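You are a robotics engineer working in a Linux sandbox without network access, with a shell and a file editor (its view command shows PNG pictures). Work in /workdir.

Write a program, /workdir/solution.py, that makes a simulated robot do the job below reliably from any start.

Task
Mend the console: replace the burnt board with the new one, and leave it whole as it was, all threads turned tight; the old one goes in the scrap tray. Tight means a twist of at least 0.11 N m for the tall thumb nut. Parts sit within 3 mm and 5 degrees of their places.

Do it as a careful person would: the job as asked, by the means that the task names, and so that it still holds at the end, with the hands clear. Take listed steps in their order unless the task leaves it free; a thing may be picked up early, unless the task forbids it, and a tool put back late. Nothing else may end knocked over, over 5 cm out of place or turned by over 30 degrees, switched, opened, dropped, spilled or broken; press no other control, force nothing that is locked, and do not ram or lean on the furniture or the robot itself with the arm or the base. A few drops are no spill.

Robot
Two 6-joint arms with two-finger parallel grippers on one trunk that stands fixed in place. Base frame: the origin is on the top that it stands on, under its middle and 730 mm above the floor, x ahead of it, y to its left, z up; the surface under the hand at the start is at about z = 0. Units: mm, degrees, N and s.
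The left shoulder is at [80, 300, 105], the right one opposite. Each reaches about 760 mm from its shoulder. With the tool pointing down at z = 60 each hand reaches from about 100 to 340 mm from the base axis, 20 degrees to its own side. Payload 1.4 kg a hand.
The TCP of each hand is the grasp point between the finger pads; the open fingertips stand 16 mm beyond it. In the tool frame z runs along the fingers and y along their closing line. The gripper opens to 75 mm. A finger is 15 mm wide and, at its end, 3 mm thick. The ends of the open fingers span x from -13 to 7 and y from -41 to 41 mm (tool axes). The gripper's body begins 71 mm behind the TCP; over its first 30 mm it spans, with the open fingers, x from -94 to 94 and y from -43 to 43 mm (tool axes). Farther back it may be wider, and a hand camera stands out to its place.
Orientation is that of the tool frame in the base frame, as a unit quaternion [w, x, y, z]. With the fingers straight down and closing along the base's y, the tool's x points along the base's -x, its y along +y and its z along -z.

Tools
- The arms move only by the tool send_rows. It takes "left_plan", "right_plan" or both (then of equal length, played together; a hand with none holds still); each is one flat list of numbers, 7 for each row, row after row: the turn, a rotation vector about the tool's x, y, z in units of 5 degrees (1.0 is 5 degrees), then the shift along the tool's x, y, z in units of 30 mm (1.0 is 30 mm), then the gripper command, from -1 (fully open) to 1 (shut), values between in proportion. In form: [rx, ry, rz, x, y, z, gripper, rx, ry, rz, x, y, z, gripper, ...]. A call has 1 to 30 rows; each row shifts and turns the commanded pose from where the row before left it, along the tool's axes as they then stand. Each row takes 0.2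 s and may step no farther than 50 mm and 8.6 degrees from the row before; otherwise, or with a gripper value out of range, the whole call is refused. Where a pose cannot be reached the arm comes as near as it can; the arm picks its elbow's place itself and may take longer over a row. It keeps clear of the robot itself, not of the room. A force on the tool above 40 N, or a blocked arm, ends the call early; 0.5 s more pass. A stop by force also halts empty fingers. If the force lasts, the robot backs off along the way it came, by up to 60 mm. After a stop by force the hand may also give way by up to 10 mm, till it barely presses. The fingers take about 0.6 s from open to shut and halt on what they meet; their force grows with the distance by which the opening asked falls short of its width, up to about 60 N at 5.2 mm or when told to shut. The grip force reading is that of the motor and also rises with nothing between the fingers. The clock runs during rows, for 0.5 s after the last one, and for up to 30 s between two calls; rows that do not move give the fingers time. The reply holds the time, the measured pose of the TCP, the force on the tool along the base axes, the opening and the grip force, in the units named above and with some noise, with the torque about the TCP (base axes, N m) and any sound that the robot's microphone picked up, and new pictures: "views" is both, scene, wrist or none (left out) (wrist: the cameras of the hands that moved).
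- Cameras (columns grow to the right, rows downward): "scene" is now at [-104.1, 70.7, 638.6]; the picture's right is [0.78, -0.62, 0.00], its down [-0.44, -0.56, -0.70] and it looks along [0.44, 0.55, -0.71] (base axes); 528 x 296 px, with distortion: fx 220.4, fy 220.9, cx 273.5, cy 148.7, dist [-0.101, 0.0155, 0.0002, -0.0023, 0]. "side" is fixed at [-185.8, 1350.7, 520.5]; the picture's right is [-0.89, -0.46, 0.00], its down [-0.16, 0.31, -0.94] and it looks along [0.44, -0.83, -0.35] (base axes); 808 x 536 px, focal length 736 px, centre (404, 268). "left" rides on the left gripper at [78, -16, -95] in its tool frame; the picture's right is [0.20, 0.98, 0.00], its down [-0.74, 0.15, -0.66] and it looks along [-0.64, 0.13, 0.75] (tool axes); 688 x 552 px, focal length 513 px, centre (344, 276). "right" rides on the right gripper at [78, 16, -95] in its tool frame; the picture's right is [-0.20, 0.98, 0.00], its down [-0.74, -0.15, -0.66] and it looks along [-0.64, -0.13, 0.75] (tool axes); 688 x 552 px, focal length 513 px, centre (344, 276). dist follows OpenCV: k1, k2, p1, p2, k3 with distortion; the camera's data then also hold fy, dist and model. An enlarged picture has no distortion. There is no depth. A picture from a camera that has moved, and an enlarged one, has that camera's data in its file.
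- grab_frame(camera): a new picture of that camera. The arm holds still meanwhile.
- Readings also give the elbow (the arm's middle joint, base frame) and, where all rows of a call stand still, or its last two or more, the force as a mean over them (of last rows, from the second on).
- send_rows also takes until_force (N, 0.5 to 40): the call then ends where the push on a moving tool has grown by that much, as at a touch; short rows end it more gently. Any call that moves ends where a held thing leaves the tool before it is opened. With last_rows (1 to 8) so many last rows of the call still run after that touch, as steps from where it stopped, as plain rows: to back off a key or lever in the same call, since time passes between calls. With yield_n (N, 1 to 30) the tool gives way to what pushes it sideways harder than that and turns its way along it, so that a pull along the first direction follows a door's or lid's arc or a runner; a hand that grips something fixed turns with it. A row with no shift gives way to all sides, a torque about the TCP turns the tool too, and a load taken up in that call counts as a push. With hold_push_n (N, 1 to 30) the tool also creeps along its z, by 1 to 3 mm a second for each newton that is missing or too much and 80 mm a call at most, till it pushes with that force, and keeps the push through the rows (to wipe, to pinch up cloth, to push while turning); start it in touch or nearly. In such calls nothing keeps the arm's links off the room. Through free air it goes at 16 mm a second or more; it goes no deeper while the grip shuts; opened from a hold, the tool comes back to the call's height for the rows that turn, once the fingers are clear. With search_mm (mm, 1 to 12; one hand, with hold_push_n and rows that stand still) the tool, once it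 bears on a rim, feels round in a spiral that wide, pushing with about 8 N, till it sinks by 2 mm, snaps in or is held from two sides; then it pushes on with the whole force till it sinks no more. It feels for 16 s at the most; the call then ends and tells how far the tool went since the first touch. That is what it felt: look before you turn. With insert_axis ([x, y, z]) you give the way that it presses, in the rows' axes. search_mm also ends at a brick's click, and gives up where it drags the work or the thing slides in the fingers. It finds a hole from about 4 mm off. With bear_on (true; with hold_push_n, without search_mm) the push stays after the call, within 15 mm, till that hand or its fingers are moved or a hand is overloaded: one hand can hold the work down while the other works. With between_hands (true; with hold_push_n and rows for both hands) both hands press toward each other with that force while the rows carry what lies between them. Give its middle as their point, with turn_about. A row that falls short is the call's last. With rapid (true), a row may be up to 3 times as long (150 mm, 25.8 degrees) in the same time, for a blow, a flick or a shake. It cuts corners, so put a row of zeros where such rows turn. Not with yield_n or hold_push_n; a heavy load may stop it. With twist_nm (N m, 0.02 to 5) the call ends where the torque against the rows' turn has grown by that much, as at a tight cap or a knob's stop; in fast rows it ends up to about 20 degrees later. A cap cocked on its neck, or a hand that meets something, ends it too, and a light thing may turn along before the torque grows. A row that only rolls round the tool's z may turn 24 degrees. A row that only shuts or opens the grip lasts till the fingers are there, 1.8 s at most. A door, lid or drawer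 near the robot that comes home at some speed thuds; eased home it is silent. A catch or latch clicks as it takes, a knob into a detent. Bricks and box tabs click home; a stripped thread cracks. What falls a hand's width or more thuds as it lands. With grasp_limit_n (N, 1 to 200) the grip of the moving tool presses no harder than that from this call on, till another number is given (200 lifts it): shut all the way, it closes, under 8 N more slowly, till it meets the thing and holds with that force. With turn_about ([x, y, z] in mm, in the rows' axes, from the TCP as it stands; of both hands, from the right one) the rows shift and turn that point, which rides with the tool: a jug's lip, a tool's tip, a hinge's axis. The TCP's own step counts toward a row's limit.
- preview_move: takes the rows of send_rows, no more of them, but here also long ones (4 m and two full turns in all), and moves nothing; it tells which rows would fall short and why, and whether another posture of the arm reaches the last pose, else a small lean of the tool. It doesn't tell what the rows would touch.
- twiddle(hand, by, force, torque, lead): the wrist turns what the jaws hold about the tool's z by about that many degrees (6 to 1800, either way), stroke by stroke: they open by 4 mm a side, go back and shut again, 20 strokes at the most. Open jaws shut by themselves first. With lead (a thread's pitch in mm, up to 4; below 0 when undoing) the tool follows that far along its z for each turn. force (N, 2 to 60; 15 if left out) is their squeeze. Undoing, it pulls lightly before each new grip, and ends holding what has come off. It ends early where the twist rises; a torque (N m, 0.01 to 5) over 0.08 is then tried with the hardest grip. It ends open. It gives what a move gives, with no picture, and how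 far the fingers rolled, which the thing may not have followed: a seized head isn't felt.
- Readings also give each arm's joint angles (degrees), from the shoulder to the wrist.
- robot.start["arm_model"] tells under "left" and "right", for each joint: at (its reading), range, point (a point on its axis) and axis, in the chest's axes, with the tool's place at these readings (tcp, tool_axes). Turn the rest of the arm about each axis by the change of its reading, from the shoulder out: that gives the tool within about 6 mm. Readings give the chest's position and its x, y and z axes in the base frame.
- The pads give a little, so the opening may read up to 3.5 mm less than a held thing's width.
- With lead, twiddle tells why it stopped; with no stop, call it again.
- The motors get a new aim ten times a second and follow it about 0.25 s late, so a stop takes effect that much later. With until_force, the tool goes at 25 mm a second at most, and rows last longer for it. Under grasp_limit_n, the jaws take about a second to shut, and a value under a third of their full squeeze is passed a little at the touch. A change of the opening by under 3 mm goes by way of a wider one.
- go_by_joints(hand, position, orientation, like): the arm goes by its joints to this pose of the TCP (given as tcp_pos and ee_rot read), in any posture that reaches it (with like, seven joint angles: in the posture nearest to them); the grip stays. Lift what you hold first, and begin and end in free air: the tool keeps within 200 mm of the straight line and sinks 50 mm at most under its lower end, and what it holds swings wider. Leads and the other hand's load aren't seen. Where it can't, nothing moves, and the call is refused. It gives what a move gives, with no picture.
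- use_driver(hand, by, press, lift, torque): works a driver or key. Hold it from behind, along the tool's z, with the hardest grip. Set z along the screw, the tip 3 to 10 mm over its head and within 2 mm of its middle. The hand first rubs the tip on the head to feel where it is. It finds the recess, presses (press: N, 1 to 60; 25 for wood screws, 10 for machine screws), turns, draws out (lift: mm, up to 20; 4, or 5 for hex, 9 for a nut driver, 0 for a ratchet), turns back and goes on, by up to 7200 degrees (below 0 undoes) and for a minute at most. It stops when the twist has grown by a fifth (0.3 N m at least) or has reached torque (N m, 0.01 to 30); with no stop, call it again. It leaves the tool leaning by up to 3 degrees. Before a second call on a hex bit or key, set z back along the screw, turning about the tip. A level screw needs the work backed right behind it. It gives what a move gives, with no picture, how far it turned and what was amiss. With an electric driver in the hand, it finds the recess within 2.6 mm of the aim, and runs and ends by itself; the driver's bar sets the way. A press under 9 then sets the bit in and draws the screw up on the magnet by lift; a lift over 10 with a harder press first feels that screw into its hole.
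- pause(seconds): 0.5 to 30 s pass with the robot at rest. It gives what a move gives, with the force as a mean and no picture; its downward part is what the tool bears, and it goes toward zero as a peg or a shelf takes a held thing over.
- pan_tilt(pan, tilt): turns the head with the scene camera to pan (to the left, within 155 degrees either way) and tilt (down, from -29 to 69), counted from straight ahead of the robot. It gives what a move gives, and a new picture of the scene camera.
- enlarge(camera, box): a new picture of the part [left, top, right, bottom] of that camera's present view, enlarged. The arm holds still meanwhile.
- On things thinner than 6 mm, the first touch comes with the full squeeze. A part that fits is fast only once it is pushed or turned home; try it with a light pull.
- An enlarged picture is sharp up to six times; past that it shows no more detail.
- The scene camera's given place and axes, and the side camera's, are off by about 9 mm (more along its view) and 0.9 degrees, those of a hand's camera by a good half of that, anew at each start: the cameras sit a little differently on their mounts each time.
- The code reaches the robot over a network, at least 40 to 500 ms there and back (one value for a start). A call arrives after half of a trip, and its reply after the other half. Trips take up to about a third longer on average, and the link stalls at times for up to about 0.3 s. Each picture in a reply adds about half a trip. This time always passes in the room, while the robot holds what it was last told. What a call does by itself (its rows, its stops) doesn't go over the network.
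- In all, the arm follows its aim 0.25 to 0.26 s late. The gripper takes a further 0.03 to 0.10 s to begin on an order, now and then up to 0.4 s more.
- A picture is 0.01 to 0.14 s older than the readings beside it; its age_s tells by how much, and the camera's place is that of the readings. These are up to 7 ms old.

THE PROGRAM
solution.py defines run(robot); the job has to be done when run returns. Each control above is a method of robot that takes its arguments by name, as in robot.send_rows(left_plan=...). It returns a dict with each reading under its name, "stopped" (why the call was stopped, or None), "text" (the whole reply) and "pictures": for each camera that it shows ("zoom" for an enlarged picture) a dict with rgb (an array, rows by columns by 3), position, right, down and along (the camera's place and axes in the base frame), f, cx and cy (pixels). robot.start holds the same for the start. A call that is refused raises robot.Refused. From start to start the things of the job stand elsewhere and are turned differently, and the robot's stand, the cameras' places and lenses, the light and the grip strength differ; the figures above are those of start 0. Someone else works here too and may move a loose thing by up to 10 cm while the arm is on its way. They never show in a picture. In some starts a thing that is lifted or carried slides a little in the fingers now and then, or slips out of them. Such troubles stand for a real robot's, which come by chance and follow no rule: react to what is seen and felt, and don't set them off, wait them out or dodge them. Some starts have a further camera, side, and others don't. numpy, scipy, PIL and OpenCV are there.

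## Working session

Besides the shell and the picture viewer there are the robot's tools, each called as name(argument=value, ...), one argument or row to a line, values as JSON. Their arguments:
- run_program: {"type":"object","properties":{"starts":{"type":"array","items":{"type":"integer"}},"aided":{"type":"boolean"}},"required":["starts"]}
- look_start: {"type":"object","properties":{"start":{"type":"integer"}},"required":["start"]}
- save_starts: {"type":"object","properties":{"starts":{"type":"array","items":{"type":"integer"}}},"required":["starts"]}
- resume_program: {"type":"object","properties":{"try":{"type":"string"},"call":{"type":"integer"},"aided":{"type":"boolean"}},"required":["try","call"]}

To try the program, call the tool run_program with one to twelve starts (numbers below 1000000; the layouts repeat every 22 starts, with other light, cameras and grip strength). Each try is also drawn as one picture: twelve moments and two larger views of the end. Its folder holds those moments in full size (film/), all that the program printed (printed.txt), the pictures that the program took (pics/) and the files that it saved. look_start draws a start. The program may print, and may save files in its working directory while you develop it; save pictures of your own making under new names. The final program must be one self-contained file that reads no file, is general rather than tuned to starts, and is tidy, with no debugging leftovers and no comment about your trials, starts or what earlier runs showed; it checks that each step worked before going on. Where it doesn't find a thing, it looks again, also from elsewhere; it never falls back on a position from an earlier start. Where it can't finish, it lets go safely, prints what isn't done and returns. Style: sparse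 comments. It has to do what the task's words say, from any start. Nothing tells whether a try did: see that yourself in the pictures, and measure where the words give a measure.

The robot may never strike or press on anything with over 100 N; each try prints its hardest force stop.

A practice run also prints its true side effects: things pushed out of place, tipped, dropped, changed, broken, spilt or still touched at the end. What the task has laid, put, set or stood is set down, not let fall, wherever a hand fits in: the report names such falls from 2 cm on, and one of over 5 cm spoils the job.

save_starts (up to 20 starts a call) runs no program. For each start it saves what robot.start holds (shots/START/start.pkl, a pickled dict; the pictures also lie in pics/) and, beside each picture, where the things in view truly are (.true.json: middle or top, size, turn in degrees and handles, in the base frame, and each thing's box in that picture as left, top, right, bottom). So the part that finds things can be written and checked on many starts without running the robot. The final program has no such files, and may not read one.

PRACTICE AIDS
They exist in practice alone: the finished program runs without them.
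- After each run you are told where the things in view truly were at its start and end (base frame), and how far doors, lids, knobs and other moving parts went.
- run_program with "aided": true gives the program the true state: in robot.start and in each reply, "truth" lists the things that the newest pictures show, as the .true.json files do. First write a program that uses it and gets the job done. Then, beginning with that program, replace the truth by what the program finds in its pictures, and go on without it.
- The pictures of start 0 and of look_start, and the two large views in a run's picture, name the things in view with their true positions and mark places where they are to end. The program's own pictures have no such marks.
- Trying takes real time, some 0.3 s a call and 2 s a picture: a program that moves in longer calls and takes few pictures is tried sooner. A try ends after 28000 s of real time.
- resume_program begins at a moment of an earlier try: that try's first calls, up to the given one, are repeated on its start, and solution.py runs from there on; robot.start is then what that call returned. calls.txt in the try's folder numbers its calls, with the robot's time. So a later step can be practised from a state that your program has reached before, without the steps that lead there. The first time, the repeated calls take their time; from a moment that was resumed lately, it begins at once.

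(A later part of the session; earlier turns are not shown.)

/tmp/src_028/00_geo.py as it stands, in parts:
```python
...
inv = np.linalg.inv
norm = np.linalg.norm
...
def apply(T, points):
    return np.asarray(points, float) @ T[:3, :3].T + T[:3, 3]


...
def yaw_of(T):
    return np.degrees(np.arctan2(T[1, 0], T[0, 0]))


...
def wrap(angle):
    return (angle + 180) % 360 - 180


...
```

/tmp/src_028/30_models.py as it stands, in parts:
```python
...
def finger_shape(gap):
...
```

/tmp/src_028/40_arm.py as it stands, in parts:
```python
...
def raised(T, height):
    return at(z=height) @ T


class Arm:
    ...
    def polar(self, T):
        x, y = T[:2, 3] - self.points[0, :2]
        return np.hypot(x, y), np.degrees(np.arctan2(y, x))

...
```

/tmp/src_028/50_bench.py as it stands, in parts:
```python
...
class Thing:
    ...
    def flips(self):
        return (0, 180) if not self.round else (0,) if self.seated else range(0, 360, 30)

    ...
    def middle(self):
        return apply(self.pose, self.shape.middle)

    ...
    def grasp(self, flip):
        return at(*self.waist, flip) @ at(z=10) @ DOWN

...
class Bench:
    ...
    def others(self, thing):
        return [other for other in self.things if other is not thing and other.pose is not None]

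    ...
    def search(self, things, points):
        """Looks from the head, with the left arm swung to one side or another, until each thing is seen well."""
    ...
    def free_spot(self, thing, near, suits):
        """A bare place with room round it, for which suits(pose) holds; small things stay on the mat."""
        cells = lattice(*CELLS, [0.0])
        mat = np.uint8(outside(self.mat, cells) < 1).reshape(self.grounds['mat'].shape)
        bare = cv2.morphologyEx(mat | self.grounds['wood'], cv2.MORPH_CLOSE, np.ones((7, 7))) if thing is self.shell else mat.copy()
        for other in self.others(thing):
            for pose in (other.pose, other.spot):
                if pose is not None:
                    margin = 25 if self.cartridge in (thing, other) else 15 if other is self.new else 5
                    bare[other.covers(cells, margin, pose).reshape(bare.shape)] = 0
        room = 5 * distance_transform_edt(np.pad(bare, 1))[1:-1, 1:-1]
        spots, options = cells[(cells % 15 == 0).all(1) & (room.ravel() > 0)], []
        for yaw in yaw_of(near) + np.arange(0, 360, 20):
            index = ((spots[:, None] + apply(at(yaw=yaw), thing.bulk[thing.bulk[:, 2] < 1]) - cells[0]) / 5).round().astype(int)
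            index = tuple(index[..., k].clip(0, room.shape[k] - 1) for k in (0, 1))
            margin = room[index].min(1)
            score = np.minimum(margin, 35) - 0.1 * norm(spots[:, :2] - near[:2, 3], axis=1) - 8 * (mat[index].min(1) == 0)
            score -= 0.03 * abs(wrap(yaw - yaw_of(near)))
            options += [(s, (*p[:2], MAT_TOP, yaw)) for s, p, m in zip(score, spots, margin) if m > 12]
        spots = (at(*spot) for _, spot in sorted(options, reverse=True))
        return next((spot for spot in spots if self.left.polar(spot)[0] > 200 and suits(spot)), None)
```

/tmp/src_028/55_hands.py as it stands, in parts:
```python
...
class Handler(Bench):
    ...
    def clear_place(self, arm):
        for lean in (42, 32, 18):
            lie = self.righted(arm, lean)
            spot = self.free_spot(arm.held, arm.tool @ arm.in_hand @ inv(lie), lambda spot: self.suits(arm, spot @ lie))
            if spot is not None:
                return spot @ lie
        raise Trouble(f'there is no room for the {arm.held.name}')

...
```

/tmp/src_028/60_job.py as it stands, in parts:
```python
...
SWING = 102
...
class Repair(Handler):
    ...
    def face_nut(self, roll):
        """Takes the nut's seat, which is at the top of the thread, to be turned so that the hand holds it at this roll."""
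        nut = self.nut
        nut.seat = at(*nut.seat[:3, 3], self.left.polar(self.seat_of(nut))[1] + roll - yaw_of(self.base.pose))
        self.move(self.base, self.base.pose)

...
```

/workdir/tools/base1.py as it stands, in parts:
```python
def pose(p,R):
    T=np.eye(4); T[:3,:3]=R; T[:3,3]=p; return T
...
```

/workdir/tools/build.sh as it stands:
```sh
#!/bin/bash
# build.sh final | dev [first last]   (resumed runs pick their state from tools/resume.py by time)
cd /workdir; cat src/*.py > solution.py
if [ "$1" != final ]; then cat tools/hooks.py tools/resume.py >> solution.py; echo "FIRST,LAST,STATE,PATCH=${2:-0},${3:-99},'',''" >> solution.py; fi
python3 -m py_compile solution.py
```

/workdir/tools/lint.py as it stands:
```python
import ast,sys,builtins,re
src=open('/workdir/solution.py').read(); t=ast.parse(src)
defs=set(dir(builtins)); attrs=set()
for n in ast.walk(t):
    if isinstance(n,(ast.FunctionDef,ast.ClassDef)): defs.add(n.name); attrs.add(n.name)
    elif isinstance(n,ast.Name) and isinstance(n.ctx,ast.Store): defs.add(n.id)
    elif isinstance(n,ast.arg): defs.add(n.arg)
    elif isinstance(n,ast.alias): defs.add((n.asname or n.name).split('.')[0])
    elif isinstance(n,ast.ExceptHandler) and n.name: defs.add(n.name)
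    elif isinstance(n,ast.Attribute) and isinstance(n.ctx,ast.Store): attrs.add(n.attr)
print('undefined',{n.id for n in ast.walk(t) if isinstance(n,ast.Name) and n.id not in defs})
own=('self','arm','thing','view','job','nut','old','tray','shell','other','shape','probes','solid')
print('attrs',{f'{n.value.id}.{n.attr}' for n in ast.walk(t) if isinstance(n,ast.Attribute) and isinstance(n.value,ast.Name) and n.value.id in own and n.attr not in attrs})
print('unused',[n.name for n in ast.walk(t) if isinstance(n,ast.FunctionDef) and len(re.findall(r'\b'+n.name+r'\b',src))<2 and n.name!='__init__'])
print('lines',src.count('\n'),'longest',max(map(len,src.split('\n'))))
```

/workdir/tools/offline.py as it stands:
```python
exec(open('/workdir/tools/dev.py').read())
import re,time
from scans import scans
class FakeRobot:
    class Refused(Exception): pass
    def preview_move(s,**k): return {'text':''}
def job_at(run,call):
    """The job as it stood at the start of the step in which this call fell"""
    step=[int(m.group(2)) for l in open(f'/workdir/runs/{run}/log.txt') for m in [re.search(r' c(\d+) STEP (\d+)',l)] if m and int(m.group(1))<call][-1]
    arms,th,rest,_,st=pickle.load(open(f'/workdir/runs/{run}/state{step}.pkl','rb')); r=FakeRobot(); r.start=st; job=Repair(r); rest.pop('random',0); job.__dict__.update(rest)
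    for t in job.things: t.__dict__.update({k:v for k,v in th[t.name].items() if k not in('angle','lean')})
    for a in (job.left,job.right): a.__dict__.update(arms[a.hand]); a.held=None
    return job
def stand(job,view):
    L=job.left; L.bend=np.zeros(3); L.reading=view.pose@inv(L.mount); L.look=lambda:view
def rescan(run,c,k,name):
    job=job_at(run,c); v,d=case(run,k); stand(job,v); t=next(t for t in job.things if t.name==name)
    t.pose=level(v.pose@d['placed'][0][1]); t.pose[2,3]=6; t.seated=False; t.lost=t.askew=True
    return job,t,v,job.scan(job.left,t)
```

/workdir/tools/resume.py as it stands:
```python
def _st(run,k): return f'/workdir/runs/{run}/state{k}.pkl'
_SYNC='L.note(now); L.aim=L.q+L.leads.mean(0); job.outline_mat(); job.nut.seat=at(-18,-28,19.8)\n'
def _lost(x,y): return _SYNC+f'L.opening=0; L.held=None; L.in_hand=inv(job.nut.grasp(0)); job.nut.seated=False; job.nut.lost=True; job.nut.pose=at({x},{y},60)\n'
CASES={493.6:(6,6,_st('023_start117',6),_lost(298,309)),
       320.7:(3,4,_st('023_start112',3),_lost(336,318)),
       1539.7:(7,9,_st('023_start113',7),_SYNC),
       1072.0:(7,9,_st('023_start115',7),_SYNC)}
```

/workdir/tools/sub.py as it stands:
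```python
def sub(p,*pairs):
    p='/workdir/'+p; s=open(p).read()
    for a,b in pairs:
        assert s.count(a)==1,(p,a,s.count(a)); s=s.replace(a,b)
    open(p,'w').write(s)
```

```bash
cd /workdir && export OMP_NUM_THREADS=1; PYTHONPATH=tools python3 - <<'E'
from sub import sub
sub('src/50_bench.py',
("""        spots, options = cells[(cells % 15 == 0).all(1) & (room.ravel() > 0)], []
""","""        spots, options = cells[(cells % 15 == 0).all(1) & (room.ravel() > 0)], []
        # The backs of the fingers need a wide berth from the tall cartridge, which topples at a touch
        crowding = sum(np.maximum(150 - norm((spots - other.middle)[:, :2], axis=1), 0)
                       for other in self.others(thing) if self.cartridge in (thing, other))
"""),
("""            score -= 0.03 * abs(wrap(yaw - yaw_of(near)))
""","""            score -= 0.03 * abs(wrap(yaw - yaw_of(near))) + 0.6 * crowding
"""))
E
cat > /tmp/t13.py <<'E'
exec(open('/workdir/tools/offline.py').read())
def cl(job,T,w):
    pts=apply(T,np.r_[finger_shape(w).wire]); c=job.cartridge; s=c.shape.solids[0]
    p=abs(apply(inv(c.pose),pts)-[0,0,39])-[38,7,39]
    return norm(np.maximum(p,0),axis=1).min()
for d in sorted(glob.glob('/workdir/runs/02[78]_*'))[int(sys.argv[1])::2]:
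    run=os.path.basename(d)
    c1=[int(m[1]) for l in open(d+'/log.txt') for m in [re.search(r' c(\d+) STEP 1',l)] if m][0]
    job=job_at(run,c1+1); L=job.left; out=[run[-3:]]
    def put(t,flip=None):
        L.held=t; fl=job.flips(L,t,t.pose) if flip is None else [flip]
        L.in_hand=inv(t.grasp(fl[0])); L.bend=np.zeros(3); L.reading=raised(t.pose@t.grasp(fl[0]),20); t.seated=False
        p=job.clear_place(L); T=p@inv(L.in_hand); t.pose=p; t.spot=None; L.held=None; return T
    try:
        put(job.cartridge); c=job.cartridge; out.append('cart %s r%.0f'%(c.middle[:2].round(),L.polar(c.pose)[0]))
        out.append('d:'+' '.join('%s %.0f'%(t.name[-4:],norm((t.middle-c.middle)[:2])) for t in (job.base,job.nut,job.old,job.new,job.tray)))
        T=put(job.shell); out.append('shell cl %.0f'%cl(job,T,50))
        job.face_nut(SWING); T=put(job.nut,0); out.append('nut %s r%.0f cl %.0f'%(job.nut.middle[:2].round(),L.polar(T)[0],cl(job,T,36)))
    except Trouble as e: out.append(str(e))
    print(*out,flush=True)
E
python3 /tmp/t13.py 0 > /tmp/o0 2>&1 & python3 /tmp/t13.py 1 > /tmp/o1 2>&1; wait; sort /tmp/o0 /tmp/o1
```

```text
146 cart [330.  75.] r352 d:sole 172  nut 193 oard 212 oard 214 tray 402 shell cl 400 nut [300. 345.] r244 cl 246
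147 cart [420. 105.] r409 d:sole 193  nut 209 oard 229 oard 179 tray 269 shell cl 338 nut [255. 450.] r246 cl 331
148 cart [405. 405.] r361 d:sole 197  nut 187 oard 169 oard 470 tray 161 shell cl 245 nut [345.  60.] r373 cl 236
149 cart [465. 390.] r415 d:sole 190  nut 173 oard 153 oard 407 tray 219 shell cl 341 nut [285. 330.] r227 cl 113
150 cart [480. 390.] r429 d:sole 187  nut 179 oard 161 oard 296 tray 186 shell cl 331 nut [255. 375.] r209 cl 166
151 cart [255. 360.] r204 d:sole 181  nut 154 oard 156 oard 355 tray 155 shell cl 193 nut [465. 390.] r415 cl 147
152 cart [375.  60.] r396 d:sole 167  nut 189 oard 209 oard 170 tray 263 shell cl 348 nut [240. 150.] r234 cl 82
153 cart [450. 480.] r429 d:sole 193  nut 169 oard 149 oard 353 tray 175 shell cl 382 nut [315. 375.] r266 cl 102
154 cart [255. 225.] r209 d:sole 170  nut 158 oard 173 oard 176 tray 373 shell cl 281 nut [285. 375.] r237 cl 92
155 cart [450. 465.] r424 d:sole 198  nut 176 oard 156 oard 336 tray 149 shell cl 332 nut [270. 390.] r229 cl 143
156 cart [450. 420.] r408 d:sole 196  nut 203 oard 190 oard 469 tray 187 shell cl 251 nut [315. 345.] r259 cl 64
157 cart [420. 405.] r375 d:sole 194  nut 198 oard 184 oard 504 tray 171 shell cl 308 nut [255. 345.] r200 cl 104
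158 cart [420. 165.] r384 d:sole 152  nut 179 oard 180 oard 267 tray 343 shell cl 305 nut [345. 360.] r291 cl 147
159 cart [390.  90.] r391 d:sole 165  nut 198 oard 209 oard 191 tray 444 shell cl 365 nut [255. 345.] r200 cl 244
160 cart [405. 315.] r345 d:sole 150  nut 172 oard 168 oard 449 tray 219 shell cl 170 nut [195. 105.] r237 cl 196
161 cart [480. 255.] r422 d:sole 151  nut 177 oard 177 oard 389 tray 191 shell cl 270 nut [270. 360.] r218 cl 167
162 cart [405. 420.] r365 d:sole 201  nut 206 oard 192 oard 452 tray 190 shell cl 316 nut [315.  90.] r330 cl 243
163 cart [420. 150.] r390 d:sole 175  nut 199 oard 218 oard 172 tray 328 shell cl 114 nut [390. 465.] r369 cl 294
164 cart [420. 375.] r368 d:sole 158  nut 180 oard 177 oard 408 tray 225 shell cl 241 nut [255. 375.] r209 cl 104
165 cart [390. 555.] r417 d:sole 204  nut 201 oard 185 oard 417 tray 162 shell cl 433 nut [225. 420.] r204 cl 137
166 cart [465. 285.] r405 d:sole 173  nut 188 oard 181 oard 425 tray 214 shell cl 289 nut [405. 135.] r383 cl 58
167 cart [435.  90.] r430 d:sole 189  nut 211 oard 231 oard 180 tray 431 shell cl 379 nut [300. 300.] r240 cl 208
168 cart [330.  75.] r351 d:sole 171  nut 193 oard 212 oard 212 tray 398 shell cl 400 nut [300. 330.] r242 cl 227
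169 cart [450. 105.] r436 d:sole 192  nut 213 oard 232 oard 212 tray 297 shell cl 339 nut [315. 210.] r271 cl 119
```

```bash
cd /workdir && export OMP_NUM_THREADS=1; cat > /tmp/t14.py <<'E'
import re,glob,sys,numpy as np,os
for d in sorted(glob.glob('/workdir/runs/%s_*'%sys.argv[1])):
    step=0; out=[]; lines=open(d+'/log.txt').read().split('\n')
    for i,l in enumerate(lines):
        if 'STEP' in l: step=int(l.split('STEP')[1].split()[0])
        m=re.search(r' c(\d+) +touch (\S+)',l)
        if m and (m[2]=='None' or abs(float(m[2]))>3.5): out.append(f'{step}:c{m[1]} touch {m[2][:4]}')
        m=re.search(r' c(\d+) +mv (\w+) (\d+) \[(.*?)\] err \[(.*?)\] F \[(.*?)\]',l)
        if m and m[2] in('go','settle','regrip'):
            e=np.array(m[5].split(),float); F=np.array(m[6].split(),float)
            if (np.hypot(*e[:2])>7 or np.hypot(*F[:2])>6.5 or (F[2]>6 and step not in(5,7,8))): out.append(f'{step}:c{m[1]} {m[2]}{m[3]} e{e[:3]} F{F}')
        if ' ! ' in l and not re.search("'heard': '(pop|snap)'}",l) and 'torque' not in l: out.append(f'{step}:'+l[7:120])
        m=re.search(r' c(\d+) +see (\w+ ?\w*) \[.*?\] (?:tilt \d+)? (\S+) bend',l)
        if m and (m[3]=='None' or float(m[3])>20) and step>0: out.append(f'{step}:c{m[1]} see {m[2]} {m[3]}')
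    print(d[-3:],' | '.join(out))
E
python3 /tmp/t14.py 028
```

```text
158 
159 5:c223 go33 e[-10.4   1.7  -1.8] F[ 0.7 -0.3  1.1] | 7:c414   ! send_rows {'stopped': 'stopped in row 8 (left hand): the held thing left the tool; the commanded pose is
160 3:c170 touch 10.2 | 3:c182 see thumb nut None | 4:c223 touch 4.95 | 5:c256 see new board 22.3 | 7:c437 go17 e[ 6.  -3.8  0.7] F[-0.5 -0.4 -2.6]
161 4:c191 go5 e[-0.6  0.8  2.8] F[ 0.2 -0.7  7. ] | 4:c192 settle1 e[-0.4  2.   2.5] F[ 0.  -1.9  9.1] | 4:c193 settle1 e[-0.5  0.6  2.4] F[-0.7 -0.9 10.8] | 4:c194 settle1 e[-0.6  2.1  2.3] F[-0.6 -2.  11.2]
162 
163 2:c54 touch 4.42 | 5:c211 go23 e[-7.1 -0.9  0.1] F[0.2 0.  0.9] | 5:c212 see new board 20.6 | 5:c237 see console None | 7:c385 see top shell 71.6
164 
165 3:c168 touch 4.56 | 4:c174 see scrap tray 20.6 | 4:c191 touch 5.05 | 5:c196 go22 e[-9.6 -0.2  0.8] F[0.4 0.6 0.5] | 6:c230 settle1 e[0.  0.8 1.1] F[ 0.6 -0.5  7. ]
166 3:c167 touch 7.13 | 3:c171 see thumb nut None | 8:c479 see cartridge None
167 2:c63 touch 3.84 | 4:c185 see scrap tray 25.0 | 5:c209 go16 e[-10.    5.3  -1.1] F[0.6 1.  0.4]
168 5:c217 go20 e[-9.8  2.   1.1] F[-0.5  0.2  1.3]
169 1:c42 touch -3.7 | 4:c182 see scrap tray 25.5 | 4:c184 see console None | 5:c212 go25 e[-5.7  4.1  2.3] F[ 0.7 -0.5 -0.7] | 5:c213 see new board 75.2
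```

```bash
cd /workdir && export OMP_NUM_THREADS=1; python3 tools/lint.py; rm -rf /tmp/src_029; cp -r src /tmp/src_029; tools/build.sh dev && echo "DROP+=[3,4,5,6]" >> solution.py; tail -2 solution.py
```

```text
undefined set()
attrs {'thing.lies', 'job.__dict__'}
unused ['__getattr__']
lines 1886 longest 270
FIRST,LAST,STATE,PATCH=0,99,'',''
DROP+=[3,4,5,6]
```

run_program(
  starts=[170,171,172,173,174,175,176,177,178,179,180,181],
)

```text
start 170: the program ran to its end; ended at 1466 s after 841 calls; force stops 0; side effects: none; picture: runs/029_start170/film.png
truly, at the start (base frame, mm): console base middle [374.0, 215.0, 21.0], turned -89.0 degrees; new board middle [412.0, -60.0, 14.0], turned -163.0 degrees; top shell middle [374.0, 215.0, 47.0], turned -89.0 degrees; game cartridge middle [398.0, 216.0, 57.0], turned -89.0 degrees; scrap tray top [250.0, 404.0, 10.0], turned -91.0 degrees; orange t-shirt middle [435.0, -317.0, 32.0], its own corners (two of the hem, then the upper outer ends) [[440.0, -396.0, 1.0], [432.0, -324.0, 1.0], [534.0, -268.0, 1.0], [359.0, -372.0, 1.0]], the middle of its top edge [458.0, -233.0, 5.0], 20% lying open; project mat middle [327.0, 168.0, 6.0], turned -91.0 degrees; scrap tray middle [250.0, 404.0, 17.0], turned -91.0 degrees; console leaflet middle [613.0, 132.0, 133.0], turned -92.0 degrees
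truly, at the end (base frame, mm): console base middle [372.0, 215.0, 21.0], turned -87.0 degrees; new board middle [342.0, 253.0, 28.0], turned -88.0 degrees; top shell middle [372.0, 215.0, 47.0], turned -88.0 degrees; game cartridge middle [397.0, 217.0, 57.0], turned -87.0 degrees; burnt board middle [224.0, 404.0, 18.0], turned -90.0 degrees; scrap tray top [250.0, 404.0, 10.0], turned -91.0 degrees; orange t-shirt middle [435.0, -317.0, 32.0], its own corners (two of the hem, then the upper outer ends) [[440.0, -396.0, 1.0], [432.0, -324.0, 1.0], [534.0, -268.0, 1.0], [359.0, -372.0, 1.0]], the middle of its top edge [458.0, -233.0, 5.0], 20% lying open; scrap tray middle [250.0, 404.0, 17.0], turned -91.0 degrees; project mat middle [327.0, 168.0, 6.0], turned -91.0 degrees

start 171: the program ran to its end; ended at 1901 s after 1042 calls; force stops 0; side effects: none; picture: runs/029_start171/film.png
truly, at the start (base frame, mm): console base middle [357.0, 231.0, 21.0], turned -128.0 degrees; new board middle [401.0, -15.0, 14.0], turned -139.0 degrees; top shell middle [357.0, 231.0, 47.0], turned -128.0 degrees; game cartridge middle [376.0, 216.0, 57.0], turned -128.0 degrees; scrap tray top [275.0, 493.0, 10.0], turned -89.0 degrees; project mat middle [358.0, 259.0, 6.0], turned -89.0 degrees; orange t-shirt middle [436.0, -217.0, 32.0], its own corners (two of the hem, then the upper outer ends) [[440.0, -296.0, 1.0], [432.0, -224.0, 1.0], [534.0, -168.0, 1.0], [359.0, -272.0, 1.0]], the middle of its top edge [458.0, -133.0, 5.0], 20% lying open; console leaflet middle [639.0, 297.0, 133.0], turned -91.0 degrees; scrap tray middle [275.0, 493.0, 17.0], turned -89.0 degrees
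truly, at the end (base frame, mm): console base middle [356.0, 232.0, 21.0], turned -127.0 degrees; new board middle [357.0, 280.0, 28.0], turned -128.0 degrees; tall thumb nut middle [335.0, 281.0, 30.0], turned 23.0 degrees; top shell middle [224.0, 52.0, 23.0], turned 152.0 degrees; game cartridge middle [420.0, 425.0, 45.0], turned -89.0 degrees; burnt board middle [272.0, 504.0, 18.0], turned -90.0 degrees; scrap tray top [276.0, 493.0, 10.0], turned -89.0 degrees; orange t-shirt middle [436.0, -217.0, 32.0], its own corners (two of the hem, then the upper outer ends) [[440.0, -296.0, 1.0], [432.0, -224.0, 1.0], [534.0, -168.0, 1.0], [359.0, -272.0, 1.0]], the middle of its top edge [458.0, -133.0, 5.0], 20% lying open; scrap tray middle [276.0, 493.0, 17.0], turned -89.0 degrees; project mat middle [358.0, 260.0, 6.0], turned -89.0 degrees
Stopped because the fingers do not get hold of the thumb nut. Not done: turn the thumb nut tight; put the top shell on; put the cartridge in; take the hands away.

start 172: the program ran to its end; ended at 846 s after 489 calls; force stops 0; side effects: none; picture: runs/029_start172/film.png
truly, at the start (base frame, mm): console base middle [333.0, 278.0, 21.0], turned -127.0 degrees; new board middle [422.0, 95.0, 14.0], turned -53.0 degrees; top shell middle [333.0, 278.0, 47.0], turned -127.0 degrees; game cartridge middle [352.0, 264.0, 57.0], turned -127.0 degrees; scrap tray top [349.0, 512.0, 10.0], turned 69.0 degrees; project mat middle [365.0, 370.0, 6.0], turned -90.0 degrees; orange t-shirt middle [436.0, -117.0, 32.0], its own corners (two of the hem, then the upper outer ends) [[440.0, -196.0, 1.0], [432.0, -124.0, 1.0], [534.0, -68.0, 1.0], [359.0, -172.0, 1.0]], the middle of its top edge [458.0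, -33.0, 5.0], 20% lying open; scrap tray middle [349.0, 512.0, 17.0], turned 69.0 degrees; console leaflet middle [639.0, 381.0, 133.0], turned -90.0 degrees; project mat middle [395.0, 280.0, -247.0], turned -90.0 degrees
truly, at the end (base frame, mm): console base middle [333.0, 278.0, 21.0], turned -127.0 degrees; new board middle [333.0, 326.0, 28.0], turned -127.0 degrees; top shell middle [333.0, 278.0, 47.0], turned -126.0 degrees; game cartridge middle [352.0, 264.0, 57.0], turned -126.0 degrees; burnt board middle [361.0, 488.0, 18.0], turned -113.0 degrees; scrap tray top [349.0, 512.0, 10.0], turned 69.0 degrees; scrap tray middle [349.0, 512.0, 17.0], turned 69.0 degrees; orange t-shirt middle [436.0, -117.0, 32.0], its own corners (two of the hem, then the upper outer ends) [[440.0, -196.0, 1.0], [432.0, -124.0, 1.0], [534.0, -68.0, 1.0], [359.0, -172.0, 1.0]], the middle of its top edge [458.0, -33.0, 5.0], 20% lying open; project mat middle [365.0, 370.0, 6.0], turned -90.0 degrees

start 173: the program ran to its end; ended at 1169 s after 607 calls; force stops 0; side effects: none; picture: runs/029_start173/film.png
truly, at the start (base frame, mm): console base middle [402.0, 251.0, 21.0], turned -124.0 degrees; new board middle [431.0, 57.0, 14.0], turned -146.0 degrees; top shell middle [402.0, 251.0, 47.0], turned -124.0 degrees; game cartridge middle [422.0, 238.0, 57.0], turned -124.0 degrees; scrap tray top [329.0, 488.0, 10.0], turned -26.0 degrees; project mat middle [365.0, 370.0, 6.0], turned -90.0 degrees; orange t-shirt middle [436.0, -117.0, 32.0], its own corners (two of the hem, then the upper outer ends) [[440.0, -196.0, 1.0], [432.0, -124.0, 1.0], [534.0, -68.0, 1.0], [359.0, -172.0, 1.0]], the middle of its top edge [458.0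, -33.0, 5.0], 20% lying open; scrap tray middle [329.0, 488.0, 17.0], turned -26.0 degrees; console leaflet middle [642.0, 334.0, 133.0], turned -90.0 degrees; project mat middle [395.0, 280.0, -247.0], turned -90.0 degrees
truly, at the end (base frame, mm): console base middle [401.0, 251.0, 21.0], turned -124.0 degrees; new board middle [398.0, 298.0, 28.0], turned -124.0 degrees; top shell middle [401.0, 251.0, 47.0], turned -124.0 degrees; game cartridge middle [421.0, 238.0, 57.0], turned -123.0 degrees; burnt board middle [337.0, 463.0, 18.0], turned 165.0 degrees; scrap tray top [329.0, 488.0, 10.0], turned -26.0 degrees; orange t-shirt middle [436.0, -117.0, 32.0], its own corners (two of the hem, then the upper outer ends) [[440.0, -196.0, 1.0], [432.0, -124.0, 1.0], [534.0, -68.0, 1.0], [359.0, -172.0, 1.0]], the middle of its top edge [458.0, -33.0, 5.0], 20% lying open; scrap tray middle [329.0, 488.0, 17.0], turned -26.0 degrees; project mat middle [365.0, 370.0, 6.0], turned -90.0 degrees

start 174: the program ran to its end; ended at 2035 s after 740 calls; force stops 0; side effects: none; picture: runs/029_start174/film.png
truly, at the start (base frame, mm): console base middle [363.0, 229.0, 21.0], turned -88.0 degrees; new board middle [286.0, -108.0, 14.0], turned 85.0 degrees; top shell middle [363.0, 229.0, 47.0], turned -88.0 degrees; game cartridge middle [387.0, 230.0, 57.0], turned -88.0 degrees; scrap tray top [201.0, 244.0, 10.0], turned 108.0 degrees; orange t-shirt middle [386.0, -267.0, 32.0], its own corners (two of the hem, then the upper outer ends) [[390.0, -346.0, 1.0], [382.0, -274.0, 1.0], [484.0, -218.0, 1.0], [309.0, -322.0, 1.0]], the middle of its top edge [408.0, -183.0, 5.0], 20% lying open; project mat middle [310.0, 211.0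, 6.0], turned -90.0 degrees; console leaflet middle [590.0, 201.0, 133.0], turned -91.0 degrees; scrap tray middle [201.0, 244.0, 17.0], turned 108.0 degrees
truly, at the end (base frame, mm): console base middle [362.0, 229.0, 21.0], turned -88.0 degrees; new board middle [286.0, -108.0, 14.0], turned 85.0 degrees; tall thumb nut middle [231.0, 118.0, 14.0], turned -15.0 degrees; top shell middle [343.0, 491.0, 23.0], turned 12.0 degrees; game cartridge middle [379.0, 65.0, 45.0], turned -8.0 degrees; burnt board middle [269.0, 245.0, 22.0], turned -73.0 degrees; scrap tray top [201.0, 244.0, 10.0], turned 108.0 degrees; orange t-shirt middle [386.0, -267.0, 32.0], its own corners (two of the hem, then the upper outer ends) [[390.0, -346.0, 1.0], [382.0, -274.0, 1.0], [484.0, -218.0, 1.0], [309.0, -322.0, 1.0]], the middle of its top edge [408.0, -183.0, 5.0], 20% lying open; scrap tray middle [201.0, 244.0, 17.0], turned 108.0 degrees; project mat middle [310.0, 211.0, 6.0], turned -90.0 degrees
Stopped because the hand does not find the burnt board. Not done: put the burnt board in the scrap tray; fit the new board; turn the thumb nut tight; put the top shell on; put the cartridge in; take the hands away.

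start 175: the program ran to its end; ended at 1616 s after 776 calls; force stops 1, the hardest at 40 N; side effects: none; picture: runs/029_start175/film.png
truly, at the start (base frame, mm): console base middle [409.0, 293.0, 21.0], turned -117.0 degrees; new board middle [463.0, 127.0, 14.0], turned -116.0 degrees; top shell middle [409.0, 293.0, 47.0], turned -117.0 degrees; game cartridge middle [431.0, 282.0, 57.0], turned -117.0 degrees; scrap tray top [285.0, 505.0, 10.0], turned -90.0 degrees; project mat middle [365.0, 270.0, 6.0], turned -90.0 degrees; orange t-shirt middle [436.0, -217.0, 32.0], its own corners (two of the hem, then the upper outer ends) [[440.0, -296.0, 1.0], [432.0, -224.0, 1.0], [534.0, -168.0, 1.0], [359.0, -272.0, 1.0]], the middle of its top edge [458.0, -133.0, 5.0], 20% lying open; console leaflet middle [648.0, 266.0, 133.0], turned -91.0 degrees; scrap tray middle [285.0, 505.0, 17.0], turned -90.0 degrees
truly, at the end (base frame, mm): console base middle [484.0, 273.0, 21.0], turned -92.0 degrees; new board middle [462.0, 334.0, 31.0], turned -99.0 degrees; tall thumb nut middle [431.0, 291.0, 22.0], turned -56.0 degrees; top shell middle [311.0, 56.0, 23.0], turned 123.0 degrees; game cartridge middle [420.0, 502.0, 45.0], turned -57.0 degrees; burnt board middle [282.0, 513.0, 18.0], turned -85.0 degrees; scrap tray top [285.0, 505.0, 10.0], turned -90.0 degrees; orange t-shirt middle [436.0, -217.0, 32.0], its own corners (two of the hem, then the upper outer ends) [[440.0, -296.0, 1.0], [432.0, -224.0, 1.0], [534.0, -168.0, 1.0], [359.0, -272.0, 1.0]], the middle of its top edge [458.0, -133.0, 5.0], 20% lying open; scrap tray middle [285.0, 505.0, 17.0], turned -90.0 degrees; project mat middle [366.0, 270.0, 6.0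], turned -90.0 degrees
Stopped because stopped in row 6 (left hand): the force on the tool passed its limit at 40 N (the readings are from after the stop); the commanded pose is now the measured one. Not done: turn the thumb nut tight; put the top shell on; put the cartridge in; take the hands away.

start 176: the program ran to its end; ended at 1502 s after 904 calls; force stops 0; side effects: none; picture: runs/029_start176/film.png
truly, at the start (base frame, mm): console base middle [401.0, 313.0, 21.0], turned -91.0 degrees; new board middle [389.0, 117.0, 14.0], turned -124.0 degrees; top shell middle [401.0, 313.0, 47.0], turned -91.0 degrees; game cartridge middle [425.0, 312.0, 57.0], turned -91.0 degrees; scrap tray top [267.0, 598.0, 10.0], turned -91.0 degrees; project mat middle [342.0, 361.0, 6.0], turned -91.0 degrees; orange t-shirt middle [436.0, -117.0, 32.0], its own corners (two of the hem, then the upper outer ends) [[440.0, -196.0, 1.0], [432.0, -124.0, 1.0], [534.0, -68.0, 1.0], [359.0, -172.0, 1.0]], the middle of its top edge [458.0, -33.0, 5.0], 20% lying open; console leaflet middle [625.0, 384.0, 133.0], turned -89.0 degrees; scrap tray middle [267.0, 598.0, 17.0], turned -91.0 degrees
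truly, at the end (base frame, mm): console base middle [391.0, 314.0, 21.0], turned -85.0 degrees; new board middle [389.0, 117.0, 14.0], turned -124.0 degrees; tall thumb nut middle [293.0, 390.0, 17.0], turned -103.0 degrees; top shell middle [210.0, 146.0, 23.0], turned -131.0 degrees; game cartridge middle [423.0, 501.0, 45.0], turned -91.0 degrees; burnt board middle [341.0, 323.0, 29.0], turned -85.0 degrees; scrap tray top [267.0, 598.0, 10.0], turned -91.0 degrees; scrap tray middle [267.0, 598.0, 17.0], turned -91.0 degrees; orange t-shirt middle [436.0, -117.0, 32.0], its own corners (two of the hem, then the upper outer ends) [[440.0, -196.0, 1.0], [432.0, -124.0, 1.0], [534.0, -68.0, 1.0], [359.0, -172.0, 1.0]], the middle of its top edge [458.0, -33.0, 5.0], 20% lying open; project mat middle [342.0, 361.0, 6.0], turned -91.0 degrees; console leaflet middle [625.0, 384.0, 133.0], turned -89.0 degrees
Stopped because the fingers do not get hold of the burnt board. Not done: put the burnt board in the scrap tray; fit the new board; turn the thumb nut tight; put the top shell on; put the cartridge in; take the hands away.

start 177: the program ran to its end; ended at 1105 s after 548 calls; force stops 0; side effects: none; picture: runs/029_start177/film.png
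truly, at the start (base frame, mm): console base middle [351.0, 295.0, 21.0], turned -132.0 degrees; new board middle [444.0, 133.0, 14.0], turned -73.0 degrees; top shell middle [351.0, 295.0, 47.0], turned -132.0 degrees; game cartridge middle [369.0, 278.0, 57.0], turned -132.0 degrees; scrap tray top [312.0, 520.0, 10.0], turned 107.0 degrees; project mat middle [355.0, 362.0, 6.0], turned -89.0 degrees; orange t-shirt middle [436.0, -117.0, 32.0], its own corners (two of the hem, then the upper outer ends) [[440.0, -196.0, 1.0], [432.0, -124.0, 1.0], [534.0, -68.0, 1.0], [359.0, -172.0, 1.0]], the middle of its top edge [458.0, -33.0, 5.0], 20% lying open; console leaflet middle [646.0, 349.0, 133.0], turned -89.0 degrees; scrap tray middle [312.0, 520.0, 17.0], turned 107.0 degrees
truly, at the end (base frame, mm): console base middle [349.0, 295.0, 21.0], turned -131.0 degrees; new board middle [354.0, 342.0, 28.0], turned -131.0 degrees; top shell middle [349.0, 295.0, 47.0], turned -131.0 degrees; game cartridge middle [367.0, 279.0, 57.0], turned -131.0 degrees; burnt board middle [314.0, 531.0, 18.0], turned -71.0 degrees; scrap tray top [314.0, 520.0, 10.0], turned 107.0 degrees; scrap tray middle [314.0, 520.0, 17.0], turned 107.0 degrees; orange t-shirt middle [436.0, -117.0, 32.0], its own corners (two of the hem, then the upper outer ends) [[440.0, -196.0, 1.0], [432.0, -124.0, 1.0], [534.0, -68.0, 1.0], [359.0, -172.0, 1.0]], the middle of its top edge [458.0, -33.0, 5.0], 20% lying open; project mat middle [355.0, 363.0, 6.0], turned -89.0 degrees

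start 178: the program ran to its end; ended at 1328 s after 522 calls; force stops 0; side effects: none; picture: runs/029_start178/film.png
truly, at the start (base frame, mm): console base middle [411.0, 226.0, 21.0], turned -63.0 degrees; new board middle [302.0, -21.0, 14.0], turned 106.0 degrees; top shell middle [411.0, 226.0, 47.0], turned -63.0 degrees; game cartridge middle [432.0, 237.0, 57.0], turned -63.0 degrees; project mat middle [365.0, 270.0, 6.0], turned -90.0 degrees; orange t-shirt middle [436.0, -217.0, 32.0], its own corners (two of the hem, then the upper outer ends) [[440.0, -296.0, 1.0], [432.0, -224.0, 1.0], [534.0, -168.0, 1.0], [359.0, -272.0, 1.0]], the middle of its top edge [458.0, -133.0, 5.0], 20% lying open; console leaflet middle [645.0, 285.0, 133.0], turned -91.0 degrees; scrap tray middle [285.0, 505.0, 17.0], turned -90.0 degrees
truly, at the end (base frame, mm): console base middle [411.0, 227.0, 21.0], turned -63.0 degrees; new board middle [302.0, -21.0, 14.0], turned 106.0 degrees; tall thumb nut middle [352.0, 229.0, 27.0], turned -168.0 degrees; top shell middle [240.0, 160.0, 23.0], turned -63.0 degrees; game cartridge middle [435.0, 450.0, 45.0], turned -63.0 degrees; burnt board middle [368.0, 249.0, 28.0], turned -64.0 degrees; scrap tray top [285.0, 505.0, 10.0], turned -90.0 degrees; orange t-shirt middle [436.0, -217.0, 32.0], its own corners (two of the hem, then the upper outer ends) [[440.0, -296.0, 1.0], [432.0, -224.0, 1.0], [534.0, -168.0, 1.0], [359.0, -272.0, 1.0]], the middle of its top edge [458.0, -133.0, 5.0], 20% lying open; scrap tray middle [285.0, 505.0, 17.0], turned -90.0 degrees; project mat middle [365.0, 270.0, 6.0], turned -90.0 degrees
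Stopped because the hand does not find the thumb nut. Not done: undo the thumb nut; put the burnt board in the scrap tray; fit the new board; turn the thumb nut tight; put the top shell on; put the cartridge in; take the hands away.

start 179: the program ran to its end; ended at 1331 s after 708 calls; force stops 0; side effects: none; picture: runs/029_start179/film.png
truly, at the start (base frame, mm): console base middle [353.0, 234.0, 21.0], turned -72.0 degrees; new board middle [318.0, -76.0, 14.0], turned -51.0 degrees; top shell middle [353.0, 234.0, 47.0], turned -72.0 degrees; game cartridge middle [375.0, 241.0, 57.0], turned -72.0 degrees; scrap tray top [269.0, 498.0, 10.0], turned -93.0 degrees; project mat middle [338.0, 260.0, 6.0], turned -93.0 degrees; orange t-shirt middle [436.0, -217.0, 32.0], its own corners (two of the hem, then the upper outer ends) [[440.0, -296.0, 1.0], [432.0, -224.0, 1.0], [534.0, -168.0, 1.0], [359.0, -272.0, 1.0]], the middle of its top edge [458.0, -133.0, 5.0], 20% lying open; console leaflet middle [638.0, 240.0, 133.0], turned -88.0 degrees; scrap tray middle [269.0, 498.0, 17.0], turned -93.0 degrees
truly, at the end (base frame, mm): console base middle [352.0, 233.0, 21.0], turned -71.0 degrees; new board middle [312.0, 261.0, 28.0], turned -71.0 degrees; tall thumb nut middle [320.0, 241.0, 33.0], turned -113.0 degrees; top shell middle [200.0, 113.0, 26.0], turned -71.0 degrees; game cartridge middle [450.0, 383.0, 45.0], turned -77.0 degrees; burnt board middle [270.0, 502.0, 18.0], turned 85.0 degrees; scrap tray top [269.0, 498.0, 10.0], turned -93.0 degrees; orange t-shirt middle [436.0, -217.0, 32.0], its own corners (two of the hem, then the upper outer ends) [[440.0, -296.0, 1.0], [432.0, -224.0, 1.0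], [534.0, -168.0, 1.0], [359.0, -272.0, 1.0]], the middle of its top edge [458.0, -133.0, 5.0], 20% lying open; scrap tray middle [269.0, 498.0, 17.0], turned -93.0 degrees; project mat middle [338.0, 260.0, 6.0], turned -93.0 degrees
Stopped because the console has been moved. Not done: put the top shell on; put the cartridge in; take the hands away.

start 180: the program ran to its end; ended at 2255 s after 786 calls; force stops 0; side effects: none; picture: runs/029_start180/film.png
truly, at the start (base frame, mm): console base middle [283.0, 226.0, 21.0], turned -123.0 degrees; new board middle [242.0, -22.0, 14.0], turned 22.0 degrees; top shell middle [283.0, 226.0, 47.0], turned -123.0 degrees; game cartridge middle [303.0, 213.0, 57.0], turned -123.0 degrees; scrap tray top [222.0, 438.0, 10.0], turned -174.0 degrees; project mat middle [315.0, 320.0, 6.0], turned -90.0 degrees; orange t-shirt middle [386.0, -167.0, 32.0], its own corners (two of the hem, then the upper outer ends) [[390.0, -246.0, 1.0], [382.0, -174.0, 1.0], [484.0, -118.0, 1.0], [309.0, -222.0, 1.0]], the middle of its top edge [408.0, -83.0, 5.0], 20% lying open; console leaflet middle [598.0, 333.0, 133.0], turned -91.0 degrees; scrap tray middle [222.0, 438.0, 17.0], turned -174.0 degrees; project mat middle [345.0, 230.0, -247.0], turned -90.0 degrees
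truly, at the end (base frame, mm): console base middle [303.0, 155.0, 21.0], turned -165.0 degrees; new board middle [333.0, 192.0, 28.0], turned -165.0 degrees; top shell middle [303.0, 155.0, 47.0], turned -164.0 degrees; game cartridge middle [401.0, 471.0, 13.0], turned -161.0 degrees; burnt board middle [219.0, 459.0, 18.0], turned -178.0 degrees; scrap tray top [214.0, 456.0, 10.0], turned -176.0 degrees; scrap tray middle [214.0, 456.0, 17.0], turned -176.0 degrees; orange t-shirt middle [385.0, -167.0, 30.0], its own corners (two of the hem, then the upper outer ends) [[390.0, -246.0, 1.0], [382.0, -174.0, 1.0], [484.0, -118.0, 1.0], [309.0, -222.0, 1.0]], the middle of its top edge [411.0, -83.0, 5.0], 20% lying open; project mat middle [303.0, 336.0, 6.0], turned -92.0 degrees
Stopped because the hand does not find the cartridge. Not done: put the cartridge in; take the hands away.

start 181: the program ran to its end; ended at 1605 s after 618 calls; force stops 0; side effects: none; picture: runs/029_start181/film.png
truly, at the start (base frame, mm): console base middle [333.0, 244.0, 21.0], turned -129.0 degrees; new board middle [343.0, -94.0, 14.0], turned -5.0 degrees; top shell middle [333.0, 244.0, 47.0], turned -129.0 degrees; game cartridge middle [352.0, 229.0, 57.0], turned -129.0 degrees; scrap tray top [229.0, 501.0, 10.0], turned -91.0 degrees; orange t-shirt middle [386.0, -217.0, 32.0], its own corners (two of the hem, then the upper outer ends) [[390.0, -296.0, 1.0], [382.0, -224.0, 1.0], [484.0, -168.0, 1.0], [309.0, -272.0, 1.0]], the middle of its top edge [408.0, -133.0, 5.0], 20% lying open; project mat middle [306.0, 265.0, 6.0], turned -91.0 degrees; console leaflet middle [585.0, 234.0, 133.0], turned -90.0 degrees; scrap tray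 middle [229.0, 501.0, 17.0], turned -91.0 degrees
truly, at the end (base frame, mm): console base middle [347.0, 307.0, 21.0], turned -145.0 degrees; new board middle [343.0, -93.0, 14.0], turned -5.0 degrees; tall thumb nut middle [325.0, 360.0, 24.0], turned 105.0 degrees; top shell middle [185.0, 97.0, 23.0], turned 132.0 degrees; game cartridge middle [389.0, 66.0, 45.0], turned -129.0 degrees; burnt board middle [361.0, 352.0, 28.0], turned -143.0 degrees; scrap tray top [229.0, 501.0, 10.0], turned -91.0 degrees; orange t-shirt middle [386.0, -217.0, 32.0], its own corners (two of the hem, then the upper outer ends) [[390.0, -296.0, 1.0], [382.0, -224.0, 1.0], [484.0, -168.0, 1.0], [309.0, -272.0, 1.0]], the middle of its top edge [408.0, -133.0, 5.0], 20% lying open; scrap tray middle [229.0, 501.0, 17.0], turned -91.0 degrees; project mat middle [306.0, 265.0, 6.0], turned -91.0 degrees
Stopped because the hand does not find the thumb nut. Not done: undo the thumb nut; put the burnt board in the scrap tray; fit the new board; turn the thumb nut tight; put the top shell on; put the cartridge in; take the hands away.
```

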